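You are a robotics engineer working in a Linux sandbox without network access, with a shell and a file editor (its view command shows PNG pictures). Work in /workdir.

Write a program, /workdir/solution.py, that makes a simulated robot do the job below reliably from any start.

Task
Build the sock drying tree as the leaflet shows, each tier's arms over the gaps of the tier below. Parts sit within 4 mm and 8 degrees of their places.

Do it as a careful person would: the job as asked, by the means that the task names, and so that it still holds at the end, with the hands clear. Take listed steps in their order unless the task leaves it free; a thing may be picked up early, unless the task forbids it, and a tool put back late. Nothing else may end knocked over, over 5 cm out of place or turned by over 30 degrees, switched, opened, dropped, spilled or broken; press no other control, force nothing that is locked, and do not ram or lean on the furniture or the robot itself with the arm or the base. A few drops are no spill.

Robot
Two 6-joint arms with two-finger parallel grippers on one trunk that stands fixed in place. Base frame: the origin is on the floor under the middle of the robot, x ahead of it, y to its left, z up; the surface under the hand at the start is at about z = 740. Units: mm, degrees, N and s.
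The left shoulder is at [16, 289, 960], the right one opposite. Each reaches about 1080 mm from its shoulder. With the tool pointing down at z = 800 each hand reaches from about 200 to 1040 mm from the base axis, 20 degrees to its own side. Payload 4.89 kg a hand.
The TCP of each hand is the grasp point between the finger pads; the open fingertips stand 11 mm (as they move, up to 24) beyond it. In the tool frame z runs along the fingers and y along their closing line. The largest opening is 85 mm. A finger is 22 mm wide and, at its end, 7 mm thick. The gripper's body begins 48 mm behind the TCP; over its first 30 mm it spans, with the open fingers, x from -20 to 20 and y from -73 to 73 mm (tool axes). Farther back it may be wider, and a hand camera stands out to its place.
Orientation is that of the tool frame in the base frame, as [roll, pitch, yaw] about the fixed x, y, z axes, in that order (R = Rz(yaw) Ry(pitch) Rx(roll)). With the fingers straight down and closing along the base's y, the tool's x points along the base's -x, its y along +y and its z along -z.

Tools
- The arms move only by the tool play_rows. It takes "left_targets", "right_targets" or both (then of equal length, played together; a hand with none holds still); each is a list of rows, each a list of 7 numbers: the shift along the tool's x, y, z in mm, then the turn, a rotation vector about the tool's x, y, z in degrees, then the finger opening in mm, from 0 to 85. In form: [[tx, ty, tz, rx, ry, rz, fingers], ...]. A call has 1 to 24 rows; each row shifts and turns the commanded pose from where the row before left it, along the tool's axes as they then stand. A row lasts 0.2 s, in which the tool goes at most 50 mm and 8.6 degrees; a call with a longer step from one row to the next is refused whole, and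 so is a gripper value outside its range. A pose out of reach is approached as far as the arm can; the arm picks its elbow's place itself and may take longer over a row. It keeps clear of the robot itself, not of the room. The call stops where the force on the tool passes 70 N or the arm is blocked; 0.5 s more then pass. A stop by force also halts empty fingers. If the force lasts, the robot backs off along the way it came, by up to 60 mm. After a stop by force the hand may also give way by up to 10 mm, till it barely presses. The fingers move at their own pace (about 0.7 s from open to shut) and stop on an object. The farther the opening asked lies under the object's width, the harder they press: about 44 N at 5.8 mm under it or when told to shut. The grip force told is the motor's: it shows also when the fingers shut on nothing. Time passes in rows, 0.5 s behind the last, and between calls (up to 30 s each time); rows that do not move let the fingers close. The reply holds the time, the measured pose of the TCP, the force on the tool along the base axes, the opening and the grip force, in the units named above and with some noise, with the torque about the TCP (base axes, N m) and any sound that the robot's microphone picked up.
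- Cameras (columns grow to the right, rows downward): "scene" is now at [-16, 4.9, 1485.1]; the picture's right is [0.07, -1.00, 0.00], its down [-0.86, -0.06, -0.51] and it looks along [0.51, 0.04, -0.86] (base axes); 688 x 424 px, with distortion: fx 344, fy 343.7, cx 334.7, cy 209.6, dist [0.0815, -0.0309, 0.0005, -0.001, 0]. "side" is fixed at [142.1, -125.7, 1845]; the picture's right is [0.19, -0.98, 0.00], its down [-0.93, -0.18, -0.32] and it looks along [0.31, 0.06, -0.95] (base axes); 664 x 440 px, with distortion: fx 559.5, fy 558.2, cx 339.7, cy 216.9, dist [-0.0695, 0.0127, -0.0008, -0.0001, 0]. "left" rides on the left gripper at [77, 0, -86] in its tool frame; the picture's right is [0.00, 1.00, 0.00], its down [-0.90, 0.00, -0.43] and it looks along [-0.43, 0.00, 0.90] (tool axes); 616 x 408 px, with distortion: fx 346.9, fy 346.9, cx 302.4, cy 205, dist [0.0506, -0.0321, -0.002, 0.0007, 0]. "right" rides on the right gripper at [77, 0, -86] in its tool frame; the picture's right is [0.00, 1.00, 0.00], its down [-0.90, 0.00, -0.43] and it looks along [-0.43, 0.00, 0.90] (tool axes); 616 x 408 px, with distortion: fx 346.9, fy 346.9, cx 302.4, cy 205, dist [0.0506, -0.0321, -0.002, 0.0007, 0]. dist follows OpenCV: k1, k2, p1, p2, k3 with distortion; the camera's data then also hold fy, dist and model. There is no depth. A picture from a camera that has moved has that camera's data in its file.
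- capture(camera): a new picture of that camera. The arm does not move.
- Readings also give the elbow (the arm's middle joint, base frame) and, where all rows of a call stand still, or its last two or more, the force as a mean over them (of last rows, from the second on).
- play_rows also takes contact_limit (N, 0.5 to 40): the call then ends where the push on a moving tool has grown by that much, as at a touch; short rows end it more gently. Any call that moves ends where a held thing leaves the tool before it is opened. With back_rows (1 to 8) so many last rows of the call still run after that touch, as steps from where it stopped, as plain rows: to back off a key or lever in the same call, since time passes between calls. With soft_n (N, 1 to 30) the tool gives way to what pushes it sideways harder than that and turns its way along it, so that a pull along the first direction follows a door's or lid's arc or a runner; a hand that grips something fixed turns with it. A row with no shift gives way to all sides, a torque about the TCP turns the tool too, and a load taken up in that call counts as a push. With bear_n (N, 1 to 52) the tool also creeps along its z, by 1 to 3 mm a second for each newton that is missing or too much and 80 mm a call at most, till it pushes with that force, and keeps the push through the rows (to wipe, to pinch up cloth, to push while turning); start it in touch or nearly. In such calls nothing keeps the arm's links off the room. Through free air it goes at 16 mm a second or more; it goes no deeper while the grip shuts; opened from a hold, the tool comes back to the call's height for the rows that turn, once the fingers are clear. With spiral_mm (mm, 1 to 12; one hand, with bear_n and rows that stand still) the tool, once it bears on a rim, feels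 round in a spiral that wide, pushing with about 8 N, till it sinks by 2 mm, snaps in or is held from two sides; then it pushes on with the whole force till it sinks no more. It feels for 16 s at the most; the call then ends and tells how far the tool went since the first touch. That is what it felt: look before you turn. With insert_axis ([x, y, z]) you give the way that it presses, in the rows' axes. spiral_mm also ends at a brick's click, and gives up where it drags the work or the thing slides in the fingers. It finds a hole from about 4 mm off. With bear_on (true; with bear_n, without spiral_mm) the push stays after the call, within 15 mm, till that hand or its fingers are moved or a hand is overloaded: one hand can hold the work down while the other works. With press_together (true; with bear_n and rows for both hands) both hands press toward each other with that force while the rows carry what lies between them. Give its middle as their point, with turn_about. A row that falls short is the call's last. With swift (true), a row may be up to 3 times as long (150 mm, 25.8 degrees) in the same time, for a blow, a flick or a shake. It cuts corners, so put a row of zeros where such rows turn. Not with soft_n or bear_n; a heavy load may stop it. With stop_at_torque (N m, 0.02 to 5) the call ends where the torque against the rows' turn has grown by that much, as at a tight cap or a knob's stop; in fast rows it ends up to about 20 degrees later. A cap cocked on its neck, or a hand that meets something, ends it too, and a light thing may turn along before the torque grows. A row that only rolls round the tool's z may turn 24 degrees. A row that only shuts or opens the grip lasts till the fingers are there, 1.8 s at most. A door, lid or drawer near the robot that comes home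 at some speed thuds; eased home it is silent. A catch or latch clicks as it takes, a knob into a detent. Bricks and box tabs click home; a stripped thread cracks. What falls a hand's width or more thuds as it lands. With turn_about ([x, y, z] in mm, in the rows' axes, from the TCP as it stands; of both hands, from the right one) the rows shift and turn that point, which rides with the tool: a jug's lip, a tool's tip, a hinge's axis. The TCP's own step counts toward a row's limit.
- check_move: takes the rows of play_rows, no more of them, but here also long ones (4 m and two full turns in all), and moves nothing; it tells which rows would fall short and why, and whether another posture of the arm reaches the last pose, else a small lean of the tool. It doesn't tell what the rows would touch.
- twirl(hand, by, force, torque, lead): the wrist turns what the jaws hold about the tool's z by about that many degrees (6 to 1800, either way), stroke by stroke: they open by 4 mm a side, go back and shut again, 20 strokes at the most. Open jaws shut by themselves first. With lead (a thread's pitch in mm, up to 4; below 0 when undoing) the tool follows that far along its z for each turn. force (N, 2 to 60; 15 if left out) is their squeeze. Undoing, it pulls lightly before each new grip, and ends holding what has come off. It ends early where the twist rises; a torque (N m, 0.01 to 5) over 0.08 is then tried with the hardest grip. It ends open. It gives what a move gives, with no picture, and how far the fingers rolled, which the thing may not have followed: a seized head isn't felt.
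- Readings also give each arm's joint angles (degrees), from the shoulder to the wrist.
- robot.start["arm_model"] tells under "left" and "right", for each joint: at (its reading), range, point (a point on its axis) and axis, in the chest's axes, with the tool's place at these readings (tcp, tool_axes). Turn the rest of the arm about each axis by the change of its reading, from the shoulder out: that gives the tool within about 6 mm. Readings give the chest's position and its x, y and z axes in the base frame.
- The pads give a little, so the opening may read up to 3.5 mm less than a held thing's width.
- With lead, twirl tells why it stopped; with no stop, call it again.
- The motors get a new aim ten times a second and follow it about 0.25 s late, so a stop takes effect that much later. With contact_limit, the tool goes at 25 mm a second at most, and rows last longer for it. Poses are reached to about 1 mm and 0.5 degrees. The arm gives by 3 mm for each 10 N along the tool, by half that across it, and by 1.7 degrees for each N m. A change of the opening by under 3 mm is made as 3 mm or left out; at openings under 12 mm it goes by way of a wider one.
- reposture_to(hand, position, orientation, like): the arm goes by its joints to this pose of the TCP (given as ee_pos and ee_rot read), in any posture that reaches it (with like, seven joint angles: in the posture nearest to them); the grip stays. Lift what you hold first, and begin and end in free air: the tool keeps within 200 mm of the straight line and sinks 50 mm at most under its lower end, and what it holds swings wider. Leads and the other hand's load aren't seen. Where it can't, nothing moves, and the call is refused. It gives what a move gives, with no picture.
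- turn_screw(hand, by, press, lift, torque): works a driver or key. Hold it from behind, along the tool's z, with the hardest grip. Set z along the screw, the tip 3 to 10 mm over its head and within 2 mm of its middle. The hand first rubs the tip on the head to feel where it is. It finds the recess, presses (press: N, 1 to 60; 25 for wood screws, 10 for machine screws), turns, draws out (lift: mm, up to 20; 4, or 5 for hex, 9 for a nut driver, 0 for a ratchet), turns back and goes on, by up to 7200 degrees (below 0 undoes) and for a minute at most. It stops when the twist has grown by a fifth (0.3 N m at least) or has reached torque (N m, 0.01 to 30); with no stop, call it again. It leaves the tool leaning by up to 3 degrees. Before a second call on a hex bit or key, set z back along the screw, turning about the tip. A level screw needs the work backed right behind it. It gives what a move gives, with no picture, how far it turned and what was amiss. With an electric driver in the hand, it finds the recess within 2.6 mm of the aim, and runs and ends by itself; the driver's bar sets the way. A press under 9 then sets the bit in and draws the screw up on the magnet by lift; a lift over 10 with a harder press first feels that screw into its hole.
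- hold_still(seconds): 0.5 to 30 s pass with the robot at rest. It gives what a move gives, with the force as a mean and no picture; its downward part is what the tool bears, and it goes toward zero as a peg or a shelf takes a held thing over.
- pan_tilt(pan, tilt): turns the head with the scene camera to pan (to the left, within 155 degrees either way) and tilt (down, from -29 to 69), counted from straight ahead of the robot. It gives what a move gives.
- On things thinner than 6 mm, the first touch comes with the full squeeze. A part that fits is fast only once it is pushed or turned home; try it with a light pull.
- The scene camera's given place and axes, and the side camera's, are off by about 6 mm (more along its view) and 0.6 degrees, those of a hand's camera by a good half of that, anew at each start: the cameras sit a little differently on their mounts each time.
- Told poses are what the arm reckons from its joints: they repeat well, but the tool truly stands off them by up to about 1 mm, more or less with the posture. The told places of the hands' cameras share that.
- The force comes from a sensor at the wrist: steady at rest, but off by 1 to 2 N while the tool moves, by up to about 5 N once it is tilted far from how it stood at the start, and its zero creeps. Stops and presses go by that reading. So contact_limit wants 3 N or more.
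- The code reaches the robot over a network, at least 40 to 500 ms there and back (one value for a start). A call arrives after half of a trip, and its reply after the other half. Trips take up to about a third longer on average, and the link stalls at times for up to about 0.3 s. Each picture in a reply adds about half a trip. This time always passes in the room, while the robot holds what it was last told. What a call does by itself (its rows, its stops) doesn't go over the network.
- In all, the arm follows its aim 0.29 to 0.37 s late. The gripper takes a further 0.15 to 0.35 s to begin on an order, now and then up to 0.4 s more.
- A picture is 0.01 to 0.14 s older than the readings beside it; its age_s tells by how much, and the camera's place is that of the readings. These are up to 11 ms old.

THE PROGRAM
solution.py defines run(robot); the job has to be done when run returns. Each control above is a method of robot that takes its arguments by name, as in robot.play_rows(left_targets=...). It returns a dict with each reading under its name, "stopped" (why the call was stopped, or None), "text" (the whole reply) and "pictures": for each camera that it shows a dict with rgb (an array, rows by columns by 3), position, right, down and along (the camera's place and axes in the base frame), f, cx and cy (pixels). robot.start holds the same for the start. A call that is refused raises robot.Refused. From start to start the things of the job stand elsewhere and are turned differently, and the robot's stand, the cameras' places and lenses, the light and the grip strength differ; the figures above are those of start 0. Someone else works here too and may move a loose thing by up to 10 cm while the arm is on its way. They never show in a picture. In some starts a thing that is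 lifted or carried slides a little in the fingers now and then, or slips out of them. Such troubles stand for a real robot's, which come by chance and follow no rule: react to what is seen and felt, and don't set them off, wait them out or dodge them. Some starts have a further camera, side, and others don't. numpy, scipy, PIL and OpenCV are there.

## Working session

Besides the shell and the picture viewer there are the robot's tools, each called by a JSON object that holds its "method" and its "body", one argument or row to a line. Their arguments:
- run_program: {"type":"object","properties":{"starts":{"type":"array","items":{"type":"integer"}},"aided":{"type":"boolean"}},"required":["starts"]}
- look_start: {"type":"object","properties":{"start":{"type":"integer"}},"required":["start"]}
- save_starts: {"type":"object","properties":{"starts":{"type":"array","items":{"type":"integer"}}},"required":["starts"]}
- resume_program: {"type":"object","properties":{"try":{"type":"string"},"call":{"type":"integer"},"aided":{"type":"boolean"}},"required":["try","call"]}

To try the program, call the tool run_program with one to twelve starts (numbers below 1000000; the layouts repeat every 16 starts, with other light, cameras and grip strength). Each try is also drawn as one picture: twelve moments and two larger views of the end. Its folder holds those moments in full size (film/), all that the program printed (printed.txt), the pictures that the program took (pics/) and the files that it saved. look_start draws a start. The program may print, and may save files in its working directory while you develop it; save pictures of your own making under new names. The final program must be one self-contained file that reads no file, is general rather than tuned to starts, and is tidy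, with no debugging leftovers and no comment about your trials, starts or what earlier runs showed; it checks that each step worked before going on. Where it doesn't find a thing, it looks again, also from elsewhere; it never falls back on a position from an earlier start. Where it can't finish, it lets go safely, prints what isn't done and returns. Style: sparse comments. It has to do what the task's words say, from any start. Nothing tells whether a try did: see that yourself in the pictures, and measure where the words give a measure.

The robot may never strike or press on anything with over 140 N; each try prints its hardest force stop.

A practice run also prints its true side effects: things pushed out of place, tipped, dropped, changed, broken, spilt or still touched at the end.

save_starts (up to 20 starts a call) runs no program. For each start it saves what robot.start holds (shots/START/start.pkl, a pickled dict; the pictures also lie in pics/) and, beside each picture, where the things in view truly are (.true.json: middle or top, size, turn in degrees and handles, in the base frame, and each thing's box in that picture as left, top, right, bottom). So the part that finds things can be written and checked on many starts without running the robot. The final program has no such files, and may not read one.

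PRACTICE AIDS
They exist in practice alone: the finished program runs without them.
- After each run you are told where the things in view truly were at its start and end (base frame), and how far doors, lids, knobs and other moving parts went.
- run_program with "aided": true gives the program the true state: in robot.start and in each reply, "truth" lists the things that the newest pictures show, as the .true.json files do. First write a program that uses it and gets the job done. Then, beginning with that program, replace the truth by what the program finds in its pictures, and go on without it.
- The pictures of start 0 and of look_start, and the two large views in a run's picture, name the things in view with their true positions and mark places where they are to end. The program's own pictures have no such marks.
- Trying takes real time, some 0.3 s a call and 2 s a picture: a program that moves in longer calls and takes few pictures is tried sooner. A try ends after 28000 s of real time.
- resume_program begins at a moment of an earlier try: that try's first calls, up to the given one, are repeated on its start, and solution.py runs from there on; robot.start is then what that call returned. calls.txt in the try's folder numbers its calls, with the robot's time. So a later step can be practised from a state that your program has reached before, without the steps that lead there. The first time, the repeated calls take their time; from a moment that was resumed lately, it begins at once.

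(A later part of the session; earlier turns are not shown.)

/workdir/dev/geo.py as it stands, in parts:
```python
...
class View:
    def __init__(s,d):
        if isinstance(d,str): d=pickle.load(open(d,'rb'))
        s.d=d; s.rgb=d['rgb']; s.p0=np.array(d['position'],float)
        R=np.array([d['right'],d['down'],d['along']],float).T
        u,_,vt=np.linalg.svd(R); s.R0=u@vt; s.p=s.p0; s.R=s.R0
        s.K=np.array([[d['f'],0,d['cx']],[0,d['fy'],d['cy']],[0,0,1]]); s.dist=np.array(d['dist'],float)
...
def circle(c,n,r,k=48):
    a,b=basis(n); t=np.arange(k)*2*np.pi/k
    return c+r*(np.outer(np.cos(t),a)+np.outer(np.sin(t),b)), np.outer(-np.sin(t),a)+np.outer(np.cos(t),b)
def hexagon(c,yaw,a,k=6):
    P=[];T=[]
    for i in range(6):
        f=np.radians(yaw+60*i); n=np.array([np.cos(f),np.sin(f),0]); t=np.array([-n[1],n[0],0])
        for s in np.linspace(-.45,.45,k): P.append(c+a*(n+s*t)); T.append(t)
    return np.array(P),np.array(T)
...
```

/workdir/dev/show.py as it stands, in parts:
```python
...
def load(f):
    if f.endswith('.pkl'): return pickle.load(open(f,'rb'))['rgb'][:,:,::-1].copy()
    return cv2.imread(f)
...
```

View /tmp/v.png

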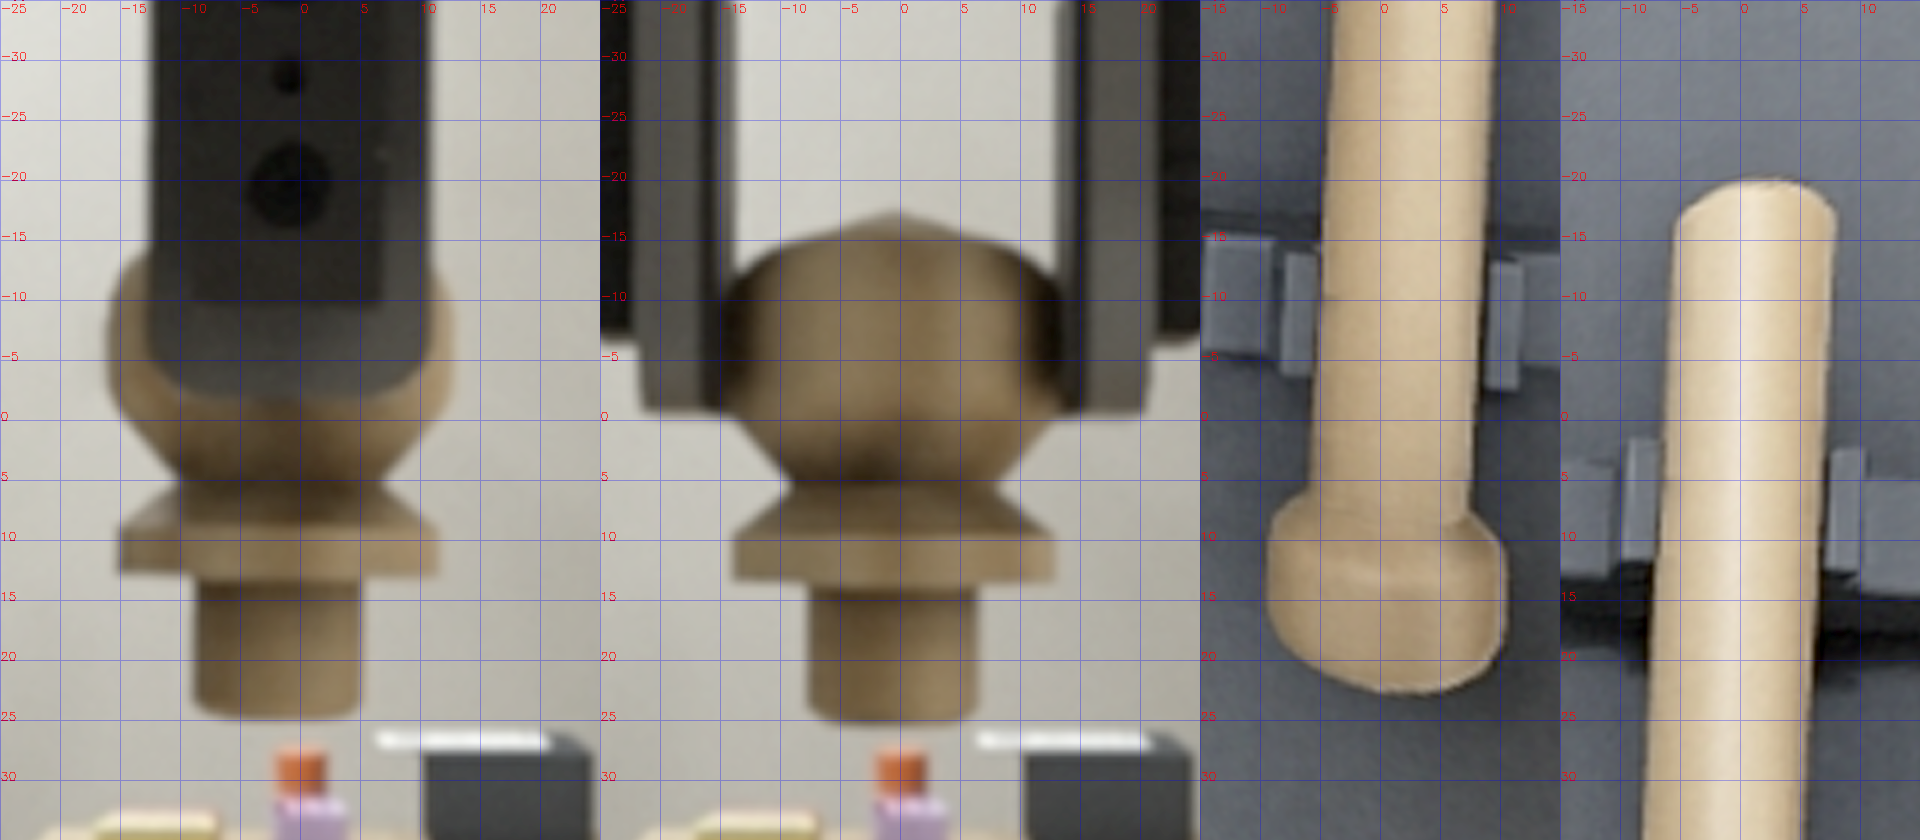

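```bash
cd /workdir/dev
cat > a_vision.py <<'E'
"""Builds the sock drying tree: foot, three stems with three arms each, finial.

Parts are located by fitting edge models to pictures of the hand cameras. Poses are 4x4 matrices
in the base frame; units are mm, degrees and N.
"""
import cv2
import numpy as np
from scipy.spatial.transform import Rotation

X, Y, Z = np.eye(3)
RANDOM = np.random.default_rng(0)


# ---------------------------------------------------------------- geometry

def unit(v):
    v = np.asarray(v, float)
    return v / (np.linalg.norm(v, axis=-1, keepdims=True) + 1e-12)


def pose(p=(0, 0, 0), R=np.eye(3)):
    T = np.eye(4)
    T[:3, :3], T[:3, 3] = R, p
    return T


def rotation(vector):
    return Rotation.from_rotvec(vector, degrees=True).as_matrix()


def rotvec(R):
    return Rotation.from_matrix(R).as_rotvec(degrees=True)


def turn(axis, angle):
    return pose(R=rotation(np.asarray(axis, float) * angle))


def frame(p, z, x):
    z = unit(z)
    y = unit(np.cross(z, x))
    return pose(p, np.c_[np.cross(y, z), y, z])


def inverse(T):
    return pose(-T[:3, :3].T @ T[:3, 3], T[:3, :3].T)


def apply(T, points):
    return np.asarray(points) @ T[:3, :3].T + T[:3, 3]


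def heading(angle):
    return np.array([np.cos(np.radians(angle)), np.sin(np.radians(angle)), 0.0])


def bearing(v):
    return np.degrees(np.arctan2(v[1], v[0]))


def wrap(angle, period=360.0):
    return (angle + period / 2) % period - period / 2


def angle_between(a, b):
    return np.degrees(np.arccos(np.clip(unit(a) @ unit(b), -1, 1)))


def distance(A, B):
    return np.linalg.norm(A[:3, 3] - B[:3, 3])


def nudged(T, step, about):
    """T after a shift and turn (6 numbers) given in the frame `about`."""
    return about @ pose(step[:3], rotation(step[3:])) @ inverse(about) @ T


# ---------------------------------------------------------------- shapes

class Shape:
    """A part made of turned bodies: its solid, and edge samples with the normals of both faces."""

    def __init__(self, name, tint):
        self.name, self.tint = name, tint
        self.bodies = []
        self.edges = np.zeros((0, 4, 3))
        self.crease = np.zeros(0, bool)
        self.solid = np.zeros(0, bool)

    def turned(self, profile, at=np.eye(4), sides=48, creases=(), hole=False, gap=2.0):
        """Adds the (radius, height) profile revolved about the z axis of `at`."""
        profile = np.array(profile, float)
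        run = np.diff(profile, axis=0)
        normal = unit(np.c_[run[:, 1], -run[:, 0]])
        pitch = 360 / sides
        stretch = 1 / np.cos(np.radians(pitch / 2))
        rows = []
        for j, (r, h) in enumerate(profile[:-1]):
            def face(i, angle):
                return normal[i, 0] * heading(angle) + normal[i, 1] * Z

            if j and r and run[j - 1, 0] * run[j, 1] > run[j - 1, 1] * run[j, 0]:
                count = max(12, int(2 * np.pi * r / gap))
                for angle in (np.arange(count) + 0.5) * 360 / count:
                    flat = angle - wrap(angle, pitch) if sides < 12 else angle
                    point = r / np.cos(np.radians(angle - flat)) * heading(angle) + h * Z
                    rows.append(([point, heading(flat + 90), face(j - 1, flat), face(j, flat)], j in creases))
            count = int(np.linalg.norm(run[j]) / gap) if run[j, 1] and not hole else 0
            for angle in np.arange(sides) * pitch:
                out = stretch * heading(angle + pitch / 2)
                for s in (np.arange(count) + 0.5) / max(count, 1):
                    point = (r + s * run[j, 0]) * out + (h + s * run[j, 1]) * Z
                    along = unit(run[j, 0] * out + run[j, 1] * Z)
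                    rows.append(([point, along, face(j, angle), face(j, angle + pitch)], False))
        edges = np.array([row[0] for row in rows]) @ at[:3, :3].T
        edges[:, 0] += at[:3, 3]
        self.edges = np.concatenate([self.edges, edges])
        self.crease = np.r_[self.crease, [row[1] for row in rows]]
        self.solid = np.r_[self.solid, [not hole] * len(rows)]
        if not hole:
            wall = profile[profile[:, 0] > 0]
            self.bodies.append((inverse(at), np.maximum.accumulate(wall[:, 1]), wall[:, 0]))
        return self

    def contains(self, points, margin=0.0):
        inside = np.zeros(points.shape[:-1], bool)
        for local, heights, radii in self.bodies:
            q = apply(local, points)
            r = np.hypot(q[..., 0], q[..., 1]) - margin
            near = (r < radii.max()) & (q[..., 2] > heights[0] - margin) & (q[..., 2] < heights[-1] + margin)
            inside[near] |= r[near] < np.interp(q[..., 2][near], heights, radii)
        return inside


class Boxes:
    def __init__(self, boxes):
        self.boxes = np.array(boxes, float)

    def contains(self, points, margin=0.0):
        inside = np.zeros(points.shape[:-1], bool)
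        for low, high in self.boxes:
            inside |= ((points > low - margin) & (points < high + margin)).all(-1)
        return inside

    def surface(self, gap=4.0):
        points = []
        for low, high in self.boxes:
            axes = [np.linspace(a, b, int((b - a) / gap) + 2) for a, b in zip(low, high)]
            grid = np.stack(np.meshgrid(*axes), -1).reshape(-1, 3)
            points.append(grid[((grid == low) | (grid == high)).any(1)])
        return np.concatenate(points)


def fingertip(opening):
    """How far the fingertips stand beyond the TCP."""
    return np.interp(opening, [0, 15, 30, 45, 60, 75, 85], [24.4, 24.3, 23.5, 21.8, 19, 14.8, 11])


def gripper(opening):
    half, tip = opening / 2, fingertip(opening)
    boxes = [[(-20, -45, -80), (20, 45, -46)], [(-38, -38, -190), (38, 38, -76)],
             [(-60, -20, -108), (-36, 20, -66)], [(36, -16, -116), (100, 16, -88)]]
    for low, high in [[(-8, half, tip - 3), (8, half + 7, tip)],
                      [(-11, half, tip - 38), (11, half + 7, tip - 3)],
                      [(-8, half + 7, tip - 45), (8, half + 12, tip - 6)],
                      [(-15, half + 3, tip - 58), (15, half + 30, tip - 38)],
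                      [(-19, 0, -70), (19, min(half + 50, 73), tip - 58)]]:
        boxes += [[low, high], [(low[0], -high[1], low[2]), (high[0], -low[1], high[2])]]
    return Boxes(boxes)


# A part's origin is the point that meets the mouth of its socket; z points out of the socket.
# The foot's origin is the mouth of its hub. x is normal to a flat of the hexagon.
HUB_HEIGHT = 36.0
STEM_PITCH = 60.0
TUBES = [turn(Z, 120 * k) @ pose((36, 0, 31)) @ turn(Y, 45) for k in range(3)]
HEX_MOUTH = [(12, 0), (9.15, 0), (7.55, -1.6), (7.55, -6)]

FOOT = (Shape('foot', 'white')
        .turned([(0, -28), (30, -28), (20, -18), (20, 0), (0, 0)], creases=(3,))
        .turned([(0, -36), (86, -36), (92, -18), (0, -18)], gap=6.0)
        .turned(HEX_MOUTH, sides=6, creases=(2,), hole=True, gap=1.0))
FOOT.bodies[1] = (np.eye(4), np.array([-36.0, -28.0]), np.array([86.0, 89.0]))

STEM = (Shape('stem', 'green')
        .turned([(0, 0), (14, 0), (14, STEM_PITCH), (0, STEM_PITCH)], creases=(2,))
        .turned([(0, -18), (6.3, -18), (7.2, -17), (7.2, 0), (0, 0)], sides=6)
        .turned(HEX_MOUTH, pose(STEM_PITCH * Z), sides=6, creases=(2,), hole=True, gap=1.5))
for tube in TUBES:
    STEM.turned([(0, -34), (9.5, -34), (9.5, 0), (0, 0)], tube, creases=(2,))
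    STEM.turned([(9, 0), (7.7, 0), (6.25, -1.4), (6.25, -6)], tube, creases=(2,), hole=True)

ARM = Shape('arm', 'wood').turned([(0, -24), (5.2, -24), (6, -23.2), (6, 94), (9, 97.5), (9, 103),
                                   (6, 106.5), (0, 108)])
FINIAL = Shape('finial', 'wood').turned([(0, -12), (6.4, -12), (7.2, -11), (7.2, 0), (14, 0), (14, 4), (9, 8),
                                         (13.5, 14), (15, 18), (15, 22), (12.8, 26.5), (9, 29), (0, 32)])


# ---------------------------------------------------------------- pictures

def ramp(value, low, high):
    return np.clip((value - low) / (high - low), 0, 1)


def sample(image, uv):
    flat = uv.reshape(-1, 2).astype(np.float32)
    padded = np.concatenate([flat, np.zeros((-len(flat) % 512, 2), np.float32)]).reshape(-1, 512, 2)
    values = cv2.remap(image, padded, None, cv2.INTER_LINEAR, borderMode=cv2.BORDER_REPLICATE)
    return values.reshape((-1,) + image.shape[2:])[:len(flat)].reshape(uv.shape[:-1] + image.shape[2:])


class View:
    """One picture with its camera's pose and the things that may stand in front of the parts."""

    def __init__(self, picture, mount=np.eye(4), balance=(1, 1, 1), screens=()):
        self.told = frame(picture['position'], picture['along'], picture['right'])
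        self.pose = self.told @ mount
        self.focal = np.array([picture['f'], picture.get('fy', picture['f'])])
        self.centre = np.array([picture['cx'], picture['cy']])
        self.dist = np.array(picture.get('dist', np.zeros(5)), float)
        self.screens = list(screens)
        self.rgb = cv2.GaussianBlur(picture['rgb'].astype(np.float32), (0, 0), 0.7) * np.float32(balance)
        self.size = np.array(self.rgb.shape[1::-1])
        self.level = np.log(self.rgb + 25)
        r, g, b = cv2.split(cv2.GaussianBlur(self.rgb, (0, 0), 0.8) + 4)
        self.tints = {
            'green': ramp((g - r) / g, 0.10, 0.22) * ramp((g - b) / g, 0.0, 0.08),
            'wood': ramp((r - b) / r, 0.14, 0.28) * ramp((r - g) / r, -0.02, 0.04) * ramp(r, 25, 50),
            'white': ramp(b / r, 0.72, 0.85) * ramp(b, 70, 110)}

    @property
    def eye(self):
        return self.pose[:3, 3]

    def pixels(self, points):
        q = (points - self.eye) @ self.pose[:3, :3]
        x, y = (np.clip(q[..., i] / np.maximum(q[..., 2], 1), -1.7, 1.7) for i in (0, 1))
        k1, k2, p1, p2, k3 = self.dist
        r2 = np.minimum(x * x + y * y, 2.5)
        k = 1 + r2 * (k1 + r2 * (k2 + r2 * k3))
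        return self.centre + self.focal * np.stack([x * k + 2 * p1 * x * y + p2 * (r2 + 2 * x * x),
                                                    y * k + p1 * (r2 + 2 * y * y) + 2 * p2 * x * y], -1)

    def shows(self, uv, border=4):
        return ((uv > border) & (uv < self.size - 1 - border)).all(-1)

    def outline(self, shape, T, others=()):
        """Visible edge points, their outward normals in the picture, and which are silhouettes."""
        edges = shape.edges
        to_eye = apply(inverse(T), self.eye) - edges[:, 0]
        a, b = ((edges[:, i] * to_eye).sum(1) > 0 for i in (2, 3))
        keep = (a != b) | (a & b & shape.crease)
        edges, rim = edges[keep] @ T[:3, :3].T, ((a != b) & shape.solid)[keep]
        points = edges[:, 0] + T[:3, 3]
        uv = self.pixels(points)
        rays = points[:, None] + unit(self.eye - points)[:, None] * np.geomspace(3, 260, 70)[:, None]
        rays = np.where(((rays - self.eye) @ self.pose[:3, 2] > 30)[..., None], rays, rays[:, :1])
        seen = self.shows(uv) & ~shape.contains(apply(inverse(T), rays), -0.4).any(1)
        for other, at in [*others, *self.screens]:
            margin = 1.0 if isinstance(other, Boxes) else -0.2
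            seen[seen] = ~other.contains(apply(inverse(at), rays[seen]), margin).any(1)
        along = self.pixels(points + edges[:, 1]) - uv
        length = np.linalg.norm(along, axis=1)
        normals = unit(along)[:, ::-1] * (1, -1)
        normals *= np.sign(((self.pixels(points + edges[:, 2] + edges[:, 3]) - uv) * normals).sum(1) + 1e-9)[:, None]
        seen &= length > 0.3 * self.focal[0] / np.linalg.norm(points - self.eye, axis=1)
        return points[seen], normals[seen], rim[seen]

    def nearest_edges(self, uv, normals, reach):
        """Offset to the strongest edge along each normal, and a 0..1 measure of its strength."""
        steps = np.arange(-reach - 0.5, reach + 0.51, 0.5)
        line = uv[:, None] + steps[:, None] * normals[:, None]
        side = (normals[:, ::-1] * (1, -1))[:, None]
        colour = sum(sample(self.rgb, line + k * side) for k in (-1, 0, 1)) / 3
        slope = np.linalg.norm(colour[:, 2:] - colour[:, :-2], axis=2)
        steps = steps[1:-1]
        peaks = (slope[:, 1:-1] >= slope[:, :-2]) & (slope[:, 1:-1] > slope[:, 2:])
        best = (slope[:, 1:-1] * peaks / (1 + (steps[1:-1] / reach * 1.5) ** 2)).argmax(1) + 1
        rows = np.arange(len(uv))
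        before, top, after = (slope[rows, best + k] for k in (-1, 0, 1))
        offset = steps[best] + 0.25 * np.clip((after - before) / (2 * top - before - after + 1e-6), -1, 1)
        relative = top / (colour[rows, best + 1].mean(1) + 40)
        return offset, peaks.any(1) * relative ** 2 / (relative ** 2 + 0.06 ** 2)

    def likeness(self, tint, uv, normals, rim, width):
        """How much each pixel looks like an edge of a part of that tint, from 0 to 1."""
        inner, outer = uv - width * normals, uv + width * normals
        contrast = np.linalg.norm(sample(self.level, inner) - sample(self.level, outer), axis=-1)
        a, b = sample(self.tints[tint], inner), sample(self.tints[tint], outer)
        return np.where(rim, a * (1 - 0.3 * b), np.maximum(a, b)) * contrast / (contrast + 0.15) * self.shows(uv)


class Guess:
    """A part's supposed pose, and how far it may shift and turn along the axes of `about`."""

    def __init__(self, shape, T, spread, about=None):
        self.shape, self.pose, self.spread = shape, T, np.array(spread, float)
        self.about = pose(T[:3, 3]) if about is None else about
        self.prior = T
        self.fit = 0.0
        self.support = 0

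    def drift(self):
        D = inverse(self.about) @ self.pose @ inverse(self.prior) @ self.about
        return np.r_[D[:3, 3], rotvec(D[:3, :3])]

    def pivot(self):
        return pose(apply(self.pose @ inverse(self.prior), self.about[:3, 3]), self.about[:3, :3])


def in_front(guess, guesses, standing):
    return [(g.shape, g.pose) for g in guesses if g is not guess] + list(standing)


def search(views, guess, others=(), count=1500):
    """Moves the guess to the pose within its spread that matches the pictures best."""
    steps, spread = np.zeros((1, 6)), guess.spread.copy()
    about, start = guess.pivot(), guess.pose
    for width in (3.0, 2.2, 1.6, 1.1, 0.8):
        lead = nudged(start, steps[0], about)
        trials = steps[RANDOM.integers(len(steps), size=count)] + RANDOM.normal(size=(count, 6)) * spread
        trials[:len(steps)] = steps
        turns = rotation(trials[:, 3:]) @ rotation(steps[0, 3:]).T
        score, total = np.zeros(count), 1e-6
        for view in views:
            points, normals, rim = view.outline(guess.shape, lead, others)
            if len(points) < 5:
                continue
            some = np.unique(np.linspace(0, len(points) - 1, 130).astype(int))
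            local = apply(inverse(about), points[some]) - steps[0, :3]
            moved = apply(about, local @ turns.transpose(0, 2, 1) + trials[:, None, :3])
            pixels = max(1.3, width * view.focal[0] / np.linalg.norm(points.mean(0) - view.eye))
            score += len(points) * view.likeness(guess.shape.tint, view.pixels(moved), normals[some], rim[some],
                                                 pixels).mean(1)
            total += len(points)
        score = score / total - 0.003 * ((trials / guess.spread) ** 2).sum(1)
        steps = trials[np.argsort(-score)[:25]]
        spread *= 0.45
    guess.pose = nudged(start, steps[0], about)
    return guess


def twist_rows(gradient, points, about):
    R = about[:3, :3]
    return np.c_[gradient @ R, np.radians(np.cross(points - about[:3, 3], gradient)) @ R]


def refine(views, guesses, standing=(), slack=(0.6, 0.1), mount_slack=None, reaches=(4, 3, 2, 1.5, 1.5)):
    """Fits all guesses to all views at once. Each camera may be off by `slack` (mm, degrees), and
    all of them together by `mount_slack`, whose share is returned."""
    spreads = [g.spread for g in guesses] + [np.repeat(slack, 3)] * len(views)
    spreads = np.concatenate(spreads + [np.repeat(mount_slack or (1e-3, 1e-3), 3)])
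    offsets = np.zeros((len(views) + 1, 6))
    origins = [view.pose for view in views]
    for reach in reaches:
        blocks, misses, weights, owners = [np.zeros((0, len(spreads)))], [[]], [[]], [[]]
        for i, guess in enumerate(guesses):
            for j, view in enumerate(views, len(guesses)):
                points, normals, _ = view.outline(guess.shape, guess.pose, in_front(guess, guesses, standing))
                if len(points) < 5:
                    continue
                uv = view.pixels(points)
                miss, strength = view.nearest_edges(uv, normals, reach)
                gradient = np.stack([((view.pixels(points + 0.1 * e) - uv) * normals).sum(1) / 0.1
                                     for e in np.eye(3)], 1)
                block = np.zeros((len(points), len(spreads)))
                block[:, 6 * i:6 * i + 6] = twist_rows(gradient, points, guess.pivot())
                block[:, 6 * j:6 * j + 6] = block[:, -6:] = -twist_rows(gradient, points, view.pose)
                blocks.append(block)
                misses.append(miss)
                weights.append(strength)
                owners.append([i] * len(points))
        J, miss, strength, owner = (np.concatenate(a) for a in (blocks, misses, weights, owners))
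        state = np.r_[np.concatenate([g.drift() for g in guesses]), offsets.ravel()]
        step = np.zeros(len(spreads))
        for scale in reach * np.array([0.6, 0.45, 0.35, 0.3]):
            w = strength / (1 + ((miss - J @ step) / scale) ** 2) ** 2 / 0.6 ** 2
            step = np.linalg.solve(J.T @ (J * w[:, None]) + np.diag(spreads ** -2.0),
                                   J.T @ (w * miss) - state / spreads ** 2)
        agrees = (abs(miss - J @ step) < 0.8) * strength
        step = step.reshape(-1, 6)
        for i, guess in enumerate(guesses):
            guess.pose = nudged(guess.pose, step[i], guess.pivot())
            guess.support = int((owner == i).sum())
            guess.fit = agrees[owner == i].sum() / max(guess.support, 20)
        offsets += step[len(guesses):]
        for view, origin, offset in zip(views, origins, offsets[:-1] + offsets[-1]):
            view.pose = origin @ pose(offset[:3], rotation(offset[3:]))
    for view, origin in zip(views, origins):
        view.fitted, view.pose = view.pose, origin
    return pose(offsets[-1, :3], rotation(offsets[-1, 3:]))
E
cat > tools.py <<'E'
import sys,pickle,json,time,glob
sys.path.insert(0,'/workdir/dev')
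from a_vision import *
np.set_printoptions(precision=2,suppress=True,linewidth=170)
def pic(f):
    if f.endswith('.pkl'): return pickle.load(open(f,'rb'))
    d=json.load(open(f[:-4]+'.json')); d['rgb']=cv2.imread(f)[:,:,::-1].copy(); return d
def overlay(view,items,standing=(),half=None,out=420,label=''):
    keep=view.pose; view.pose=getattr(view,'fitted',keep)
    uv=[view.pixels(view.outline(s,T,[o for o in items if o[1] is not T]+list(standing))[0]) for s,T in items]
    view.pose=keep
    a=np.vstack(uv)
    if len(a)==0: a=np.array([[0,0],view.size])
    c=(a.max(0)+a.min(0))/2; half=half or (a.max(0)-a.min(0)).max()/2+15; sc=out/2/half
    M=np.array([[-sc,0,(c[0]+half)*sc],[0,-sc,(c[1]+half)*sc]])
    im=cv2.warpAffine(np.uint8(255*np.clip(view.rgb[:,:,::-1]/255,0,1)**.8),M,(out,out),flags=cv2.INTER_CUBIC)
    for u,col in zip(uv,[(0,0,255),(255,0,255),(255,128,0)]*9):
        for p in u@M[:,:2].T+M[:,2]: cv2.circle(im,(int(p[0]*16),int(p[1]*16)),12,col,-1,cv2.LINE_AA,4)
    cv2.putText(im,label,(3,14),0,.45,(0,255,255),1)
    return im
def grid(ims,cols,f='/tmp/v.png'):
    ims=list(ims)
    while len(ims)%cols: ims.append(ims[0]*0)
    cv2.imwrite(f,np.vstack([np.hstack(ims[i:i+cols]) for i in range(0,len(ims),cols)]))
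def desc(T): return '%s yaw %.1f z %s'%(T[:3,3].round(2),bearing(T[:3,0]),T[:3,2].round(3).tolist())
E
cat > /tmp/t1.py <<'E'
from tools import *
D='/workdir/runs/002_start0/'
ims=[]
V=[View(pic(D+n+'.pkl')) for n in ('foot0','foot1')]
g=Guess(FOOT,pose((416,0,776))@turn(Z,80),[5,5,3,.3,.3,15]); t=time.time(); search(V,g); print(desc(g.pose),time.time()-t); refine(V,[g]); print(desc(g.pose),g.fit,g.support,time.time()-t)
ims+=[overlay(v,[(g.shape,g.pose)]) for v in V]
V=[View(pic(D+n+'.pkl')) for n in ('stem0','stem1','stem2')]
g=Guess(STEM,pose((485,238,763))@turn(Z,-60),[6,6,3,1,1,20]); t=time.time(); search(V,g); print(desc(g.pose),time.time()-t); refine(V,[g]); print(desc(g.pose),g.fit,g.support,time.time()-t)
ims+=[overlay(v,[(g.shape,g.pose)]) for v in V]
V=[View(pic(D+n+'.pkl')) for n in ('arms0','arms1','arms2')]
g=Guess(ARM,frame((306,-215,762),-Y,Z),[4,4,2,1,1,4]); t=time.time(); search(V,g); print(desc(g.pose),time.time()-t); refine(V,[g],mount_slack=(3,.3)); print(desc(g.pose),g.fit,g.support,time.time()-t)
ims+=[overlay(v,[(g.shape,g.pose)]) for v in V]
D='/workdir/runs/003_start0/'
tool=frame((413.4,3.1,860.4),-Z,heading(165.3)); sc=[(gripper(28),tool)]
V=[View(pic(D+n+'.pkl'),screens=sc) for n in ('over1','side1')]
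f=Guess(FOOT,pose((413,2,776))@turn(Z,89),[3,3,1,.3,.3,3])
g=Guess(STEM,pose((413.4,3.1,860.4-62))@turn(Z,-91),[5,.7,5,1,6,3],tool@pose(12*Z))
t=time.time(); search(V,g); print(desc(g.pose),time.time()-t); refine(V,[f,g],slack=(2,.3),reaches=(6,4,3,2,1.5,1.5)); print(desc(g.pose),g.fit,g.support,g.drift(),desc(f.pose),f.fit,time.time()-t)
ims+=[overlay(v,[(g.shape,g.pose),(f.shape,f.pose)],half=110) for v in V]
D='/workdir/runs/006_start3/'
tool=frame((430,150,1000),-Z,-X); sc=[(gripper(30),tool)]
V=[View(pic(D+n+'.pkl'),screens=sc) for n in ('f_side0',)]
g=Guess(FINIAL,pose((430,150,1000-38)),[5,3,5,1,6,3],tool@pose(18*Z)); search(V,g); refine(V,[g]); print(desc(g.pose),g.fit,g.support,g.drift())
ims+=[overlay(v,[(g.shape,g.pose)]) for v in V]
V=[View(pic(D+n+'.pkl')) for n in ('f_pre',)]
g=Guess(FINIAL,pose((335,401,757)),[5,5,2,1,1,1]); search(V,g); refine(V,[g]); print(desc(g.pose),g.fit,g.support,g.drift())
ims+=[overlay(v,[(g.shape,g.pose)]) for v in V]
grid(ims,4)
E
PYTHONPATH=/workdir/dev python3 /tmp/t1.py
```

```text
Traceback (most recent call last):
  File "/tmp/t1.py", line 1, in <module>
    from tools import *
  File "/workdir/dev/tools.py", line 3, in <module>
    from a_vision import *
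  File "/workdir/dev/a_vision.py", line 6, in <module>
    import cv2
ModuleNotFoundError: No module named 'cv2'
```

View /tmp/v.png

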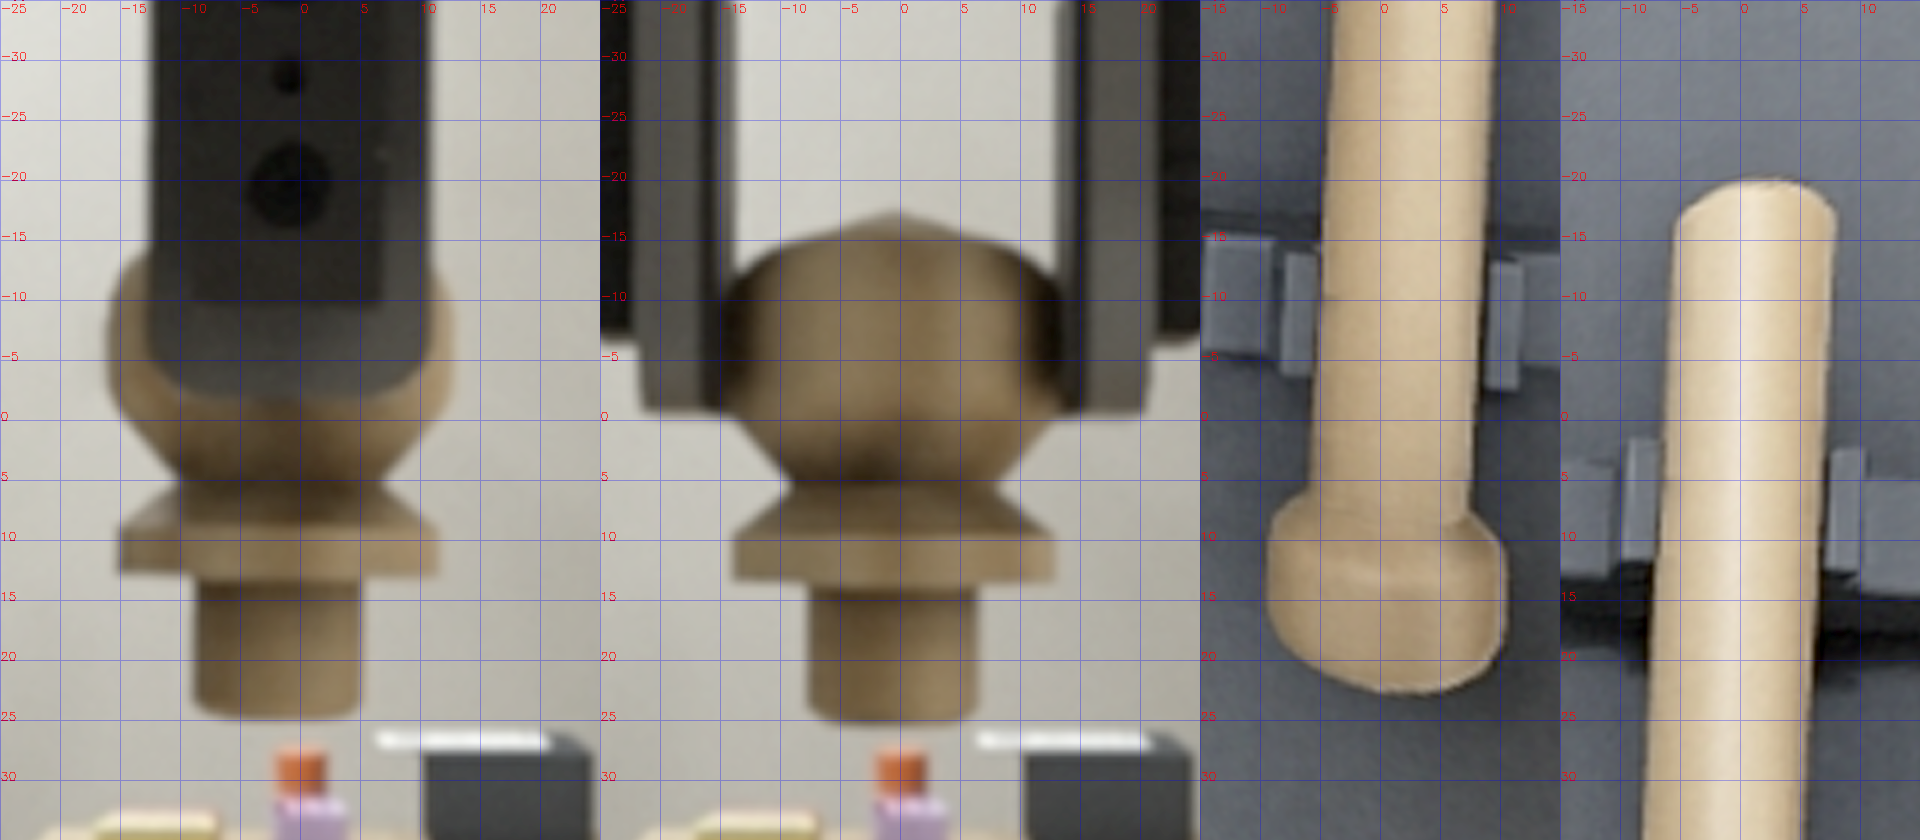

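```bash
cd /workdir/dev; mv /tmp/t1.py .; python3 t1.py
```

```text
[413.32   4.24 776.04] yaw 82.4 z [0.0, -0.001, 1.0] 0.5600883960723877
[413.78   4.02 775.37] yaw 91.0 z [0.004, -0.004, 1.0] 0.6372724150298495 593 0.6275768280029297
[479.65 244.3  763.42] yaw -76.1 z [0.012, 0.003, 1.0] 0.813795804977417
[479.62 244.42 763.94] yaw -76.1 z [0.006, -0.002, 1.0] 0.8292869945628468 979 1.003415822982788
[ 311.09 -212.11  767.16] yaw 56.1 z [-0.059, -0.998, 0.01] 0.6372015476226807
[ 309.44 -212.49  764.13] yaw 136.3 z [-0.051, -0.999, 0.001] 0.9094581258704577 446 0.7007923126220703
[417.33   3.24 797.64] yaw -95.6 z [-0.008, 0.005, 1.0] 0.606095552444458
[417.57   0.03 795.2 ] yaw -97.0 z [0.015, 0.024, 1.0] 0.7018536954211645 526 [-5.22 -0.54  3.22  1.59  0.39  5.99] [413.55   1.72 776.95] yaw 88.9 z [0.0, -0.001, 1.0] 0.55263704739295 1.0970139503479004
[428.2  153.21 962.19] yaw -0.2 z [0.012, -0.003, 1.0] 0.8029400827520985 59 [ 1.56  3.15 -0.19 -0.19  0.68  0.17]
[332.21 398.47 759.53] yaw -0.0 z [0.006, 0.004, 1.0] 0.6540988124907017 74 [-2.79 -2.53  2.53 -0.26  0.35 -0.01]
```

View /tmp/v.png

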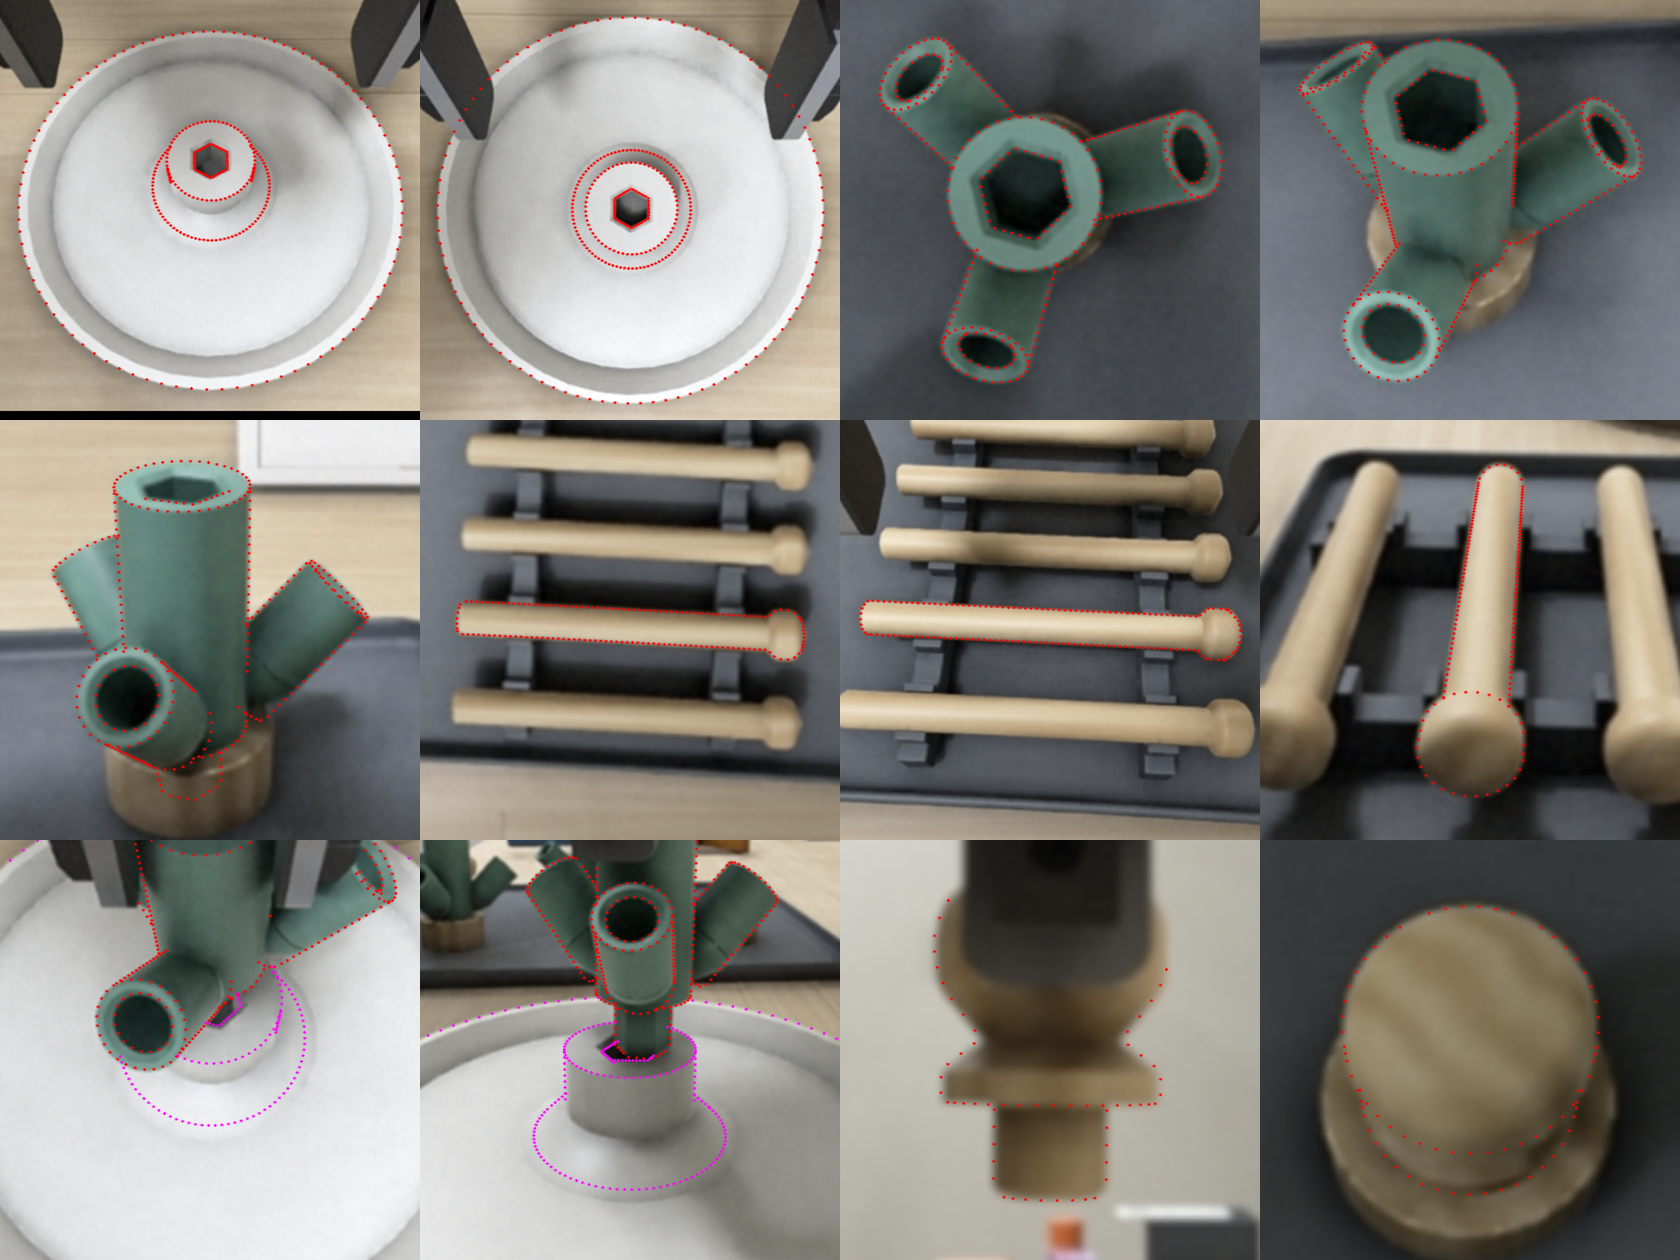

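```bash
cd /workdir/dev; df -h /workdir | tail -1; python3 - <<'E'
s=open('a_vision.py').read()
s=s.replace("""        .turned([(0, -28), (30, -28), (20, -18), (20, 0), (0, 0)], creases=(3,))
        .turned([(0, -36), (86, -36), (92, -18), (0, -18)], gap=6.0)
        .turned(HEX_MOUTH, sides=6, creases=(2,), hole=True, gap=1.0))
FOOT.bodies[1] = (np.eye(4), np.array([-36.0, -28.0]), np.array([86.0, 89.0]))
""","""        .turned([(20, -16), (20, 0), (0, 0)], creases=(1,), gap=3.0)
        .turned([(87, -36), (92, -18), (0, -18)], gap=4.0)
        .turned(HEX_MOUTH, sides=6, creases=(2,), hole=True, gap=1.0))
""")
s=s.replace("[(0, -34), (9.5, -34), (9.5, 0), (0, 0)], tube, creases=(2,)","[(9.5, -32), (9.5, 0), (0, 0)], tube, creases=(1,)")
s=s.replace("""(12.8, 26.5), (9, 29), (0, 32)])
""","""(12.8, 26.5), (9, 29), (0, 32)])
CUP = Shape('cup', 'wood').turned([(18, -12), (18, 0), (0, 0)])
""")
open('a_vision.py','w').write(s)
E
cat > b_find.py <<'E'


# ---------------------------------------------------------------- spotting parts

class Plan:
    """A picture redrawn as the level plane at height z, seen from above."""

    def __init__(self, view, z, cell, box=((150, -750), (950, 750))):
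        self.z, self.cell, self.low = z, cell, np.array(box[0], float)
        xs, ys = (np.arange(a, b, cell) for a, b in zip(*box))
        points = np.stack([*np.meshgrid(xs, ys, indexing='ij'), np.full((len(xs), len(ys)), z)], -1)
        self.uv = view.pixels(points).astype(np.float32)
        self.seen = view.shows(self.uv) & ((points - view.eye) @ view.pose[:3, 2] > 0)

    def of(self, image):
        return cv2.remap(image, self.uv, None, cv2.INTER_LINEAR) * self.seen

    def ring(self, image, inner, outer, sector=None):
        n = int(outer / self.cell) + 1
        x, y = np.mgrid[-n:n + 1, -n:n + 1] * self.cell
        kernel = (np.hypot(x, y) >= inner) & (np.hypot(x, y) <= outer)
        if sector is not None:
            kernel &= abs(wrap(np.degrees(np.arctan2(y, x)) - sector)) < 23
        return cv2.filter2D(image, -1, np.float32(kernel / kernel.sum()), borderType=cv2.BORDER_CONSTANT)

    def peaks(self, score, least, apart, most=12):
        score, found = score.copy(), []
        while len(found) < most and score.max() > least:
            i, j = np.unravel_index(score.argmax(), score.shape)
            found.append((np.r_[self.low + self.cell * np.array([i, j]), self.z], (i, j)))
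            cv2.circle(score, (int(j), int(i)), int(apart / self.cell), 0, -1)
        return found


def spot_foot(view, table):
    """Pale discs of the foot's size, best first."""
    plan = Plan(view, table + 18, 3.0)
    blue = plan.of(view.level[..., 2] * 2 - view.level[..., 0])
    steps = [plan.ring(blue, 80, 89, a) - plan.ring(blue, 96, 106, a) for a in range(0, 360, 45)]
    score = np.clip(steps, -0.3, 0.3).mean(0) / 0.3 * plan.ring(plan.of(view.tints['white']), 30, 85)
    return [pose((*p[:2], table + HUB_HEIGHT)) for p, _ in plan.peaks(score, 0.3, 100, 3)]


def spot_green(view, z):
    plan = Plan(view, z, 2.5)
    green = plan.of(view.tints['green'])
    return [p for p, _ in plan.peaks(plan.ring(green, 0, 30) - plan.ring(green, 55, 70), 0.25, 55)]


def spot_knobs(view, z):
    """Small wooden things that stand out from their ground, best first."""
    plan = Plan(view, z, 2.0)
    wood = plan.of(view.tints['wood'])
    around = [plan.ring(wood + ~plan.seen, 28, 36, a) for a in range(0, 360, 45)]
    return [p for p, _ in plan.peaks(plan.ring(wood, 0, 13) - np.sort(around, 0)[-3:].mean(0), 0.45, 35)]


def spot_bars(view, z, box=((150, -750), (950, 750)), least=0.35):
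    """Wooden bars of an arm's size, as middle and direction, best first."""
    plan = Plan(view, z, 2.0, box)
    yellow = plan.of(cv2.GaussianBlur(view.rgb[..., 0] - view.rgb[..., 2], (0, 0), 0.6))
    yellow = cv2.GaussianBlur(yellow, (0, 0), 0.7)
    wood = plan.of(view.tints['wood']) * cv2.erode(np.uint8(plan.seen), np.ones((11, 11)))
    best, angles = np.zeros_like(yellow), np.zeros_like(yellow)
    for angle in range(0, 180, 2):
        along, across = heading(angle)[1::-1], heading(angle + 90)[1::-1]
        flanks = [cv2.warpAffine(yellow, np.c_[np.eye(2), side * across * 10 / plan.cell], yellow.shape[::-1])
                  for side in (-1, 1)]
        ridge = wood * np.clip((yellow - np.maximum(*flanks)) / (0.4 * np.maximum(yellow, 10)), -0.3, 1)
        kernel = np.zeros((67, 67), np.float32)
        np.add.at(kernel, tuple(np.rint(33 + np.outer(along[::-1], np.linspace(-33, 33, 200))).astype(int)), 1 / 200)
        score = cv2.filter2D(np.float32(ridge), -1, kernel, borderType=cv2.BORDER_CONSTANT)
        angles[score > best] = angle
        best = np.maximum(best, score)
    bars = []
    while len(bars) < 12:
        top = plan.peaks(best, least, 0, 1)
        if not top:
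            break
        middle, (i, j) = top[0]
        bars.append((middle, heading(angles[i, j])))
        ends = [np.array([j, i]) + side * heading(angles[i, j])[1::-1] * 100 / plan.cell for side in (-1, 1)]
        cv2.line(best, *(tuple(map(int, end)) for end in ends), 0, 11)
    return bars
E
cat >> tools.py <<'E'
exec(open('/workdir/dev/b_find.py').read())
E
cat > t2.py <<'E'
from tools import *
for s in range(16):
    d=pickle.load(open(f'../shots/{s}/start.pkl','rb'))
    T=json.load(open(f'../shots/{s}/pics/000_scene.true.json'))['things']
    def tr(n): return np.array([t.get('handles',[t['centre']])[0][:2] for t in T if n in t['name']])
    def err(ps,n):
        t=tr(n); return [int(np.linalg.norm(t-p[:2],axis=1).min()) for p in ps] if len(t) else '?'
    v=View(d['pictures']['scene']); t=time.time()
    print(s,'foot',err([f[:3,3] for f in spot_foot(v,740)],'foot'),'stems',err(spot_green(v,795),'tree stem'),'fin',err(spot_knobs(v,768),'finial'),'arms',err([b[0] for b in spot_bars(v,762)],'wooden arm'),'%.1f'%(time.time()-t))
E
python3 t2.py
```

```text
/dev/vda        252G  1.6G   80G   2% /
0 foot [6, 462, 653] stems [10, 3, 12] fin [2, 208, 758] arms [9, 9, 8, 8, 9, 10, 9, 8, 10, 48, 50] 3.2
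1 foot [11, 661, 525] stems [14, 19, 5] fin [15, 742, 127, 106] arms [10, 10, 12, 10, 11, 11, 11, 11, 7] 3.1
2 foot [19, 345, 682] stems [29, 19, 16, 992] fin [20, 110, 222, 683] arms [17, 13, 12, 14, 13, 12, 10, 8, 25, 62, 1039, 60] 3.2
3 foot [16, 419, 697] stems [28, 17, 21] fin [17, 219, 103] arms [13, 11, 15, 15, 13, 15, 9, 13, 25, 56, 58, 992] 2.8
4 foot [13, 335, 698] stems [8, 12, 19] fin [14, 198, 109, 784] arms [12, 10, 10, 12, 12, 14, 10, 10, 12, 45, 47, 1046] 3.1
5 foot [14, 498, 621] stems [15, 13, 9] fin [223, 10, 765, 114] arms [15, 16, 15, 15, 14, 16, 16, 13, 20, 61, 61] 2.9
6 foot [4, 735, 649] stems [9, 3, 15, 1076] fin [12, 600, 211, 828, 124, 98, 574] arms [1, 1, 2, 2, 1, 0, 1, 1, 4, 56, 55] 3.1
7 foot [2, 642, 447] stems [6, 10, 4] fin [211, 117, 3, 798] arms [1, 1, 1, 2, 1, 1, 1, 1, 3, 58, 974, 57] 3.1
8 foot [11, 691, 499] stems [18, 16, 12] fin [11, 222, 819] arms [15, 14, 12, 13, 14, 11, 16, 14, 21, 57, 56] 3.2
9 foot [4, 692, 405] stems [7, 9, 3] fin [214, 5, 792] arms [8, 9, 10, 9, 10, 7, 8, 11, 9, 66, 66, 961] 3.0
10 foot [7, 726, 672] stems [7, 6, 1] fin [3, 215] arms [14, 16, 14, 16, 13, 15, 15, 12, 18, 60, 999] 3.6
11 foot [12, 669, 626] stems [21, 13, 13] fin [114, 216, 11, 1095, 97] arms [11, 993, 12, 12, 12, 14, 13, 14, 15, 58, 58] 3.3
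12 foot [4, 639, 715] stems [13, 4, 10, 1043] fin [8, 206] arms [3, 4, 5, 4, 4, 5, 5, 6, 10, 50] 2.8
13 foot [22, 417, 419] stems [19, 27, 18] fin [213, 133, 21, 828, 1041, 732, 699] arms [19, 21, 19, 21, 21, 18, 22, 20, 20, 78, 373, 889] 3.1
14 foot [12, 441, 380] stems [9, 21, 14] fin [16, 925, 801] arms [11, 9, 10, 10, 10, 13, 10, 10, 9, 66, 68] 2.8
15 foot [6, 508, 436] stems [12, 0, 2] fin [204, 1, 552, 87] arms [11, 12, 12, 12, 13, 12, 12, 14, 48, 49] 3.0
```

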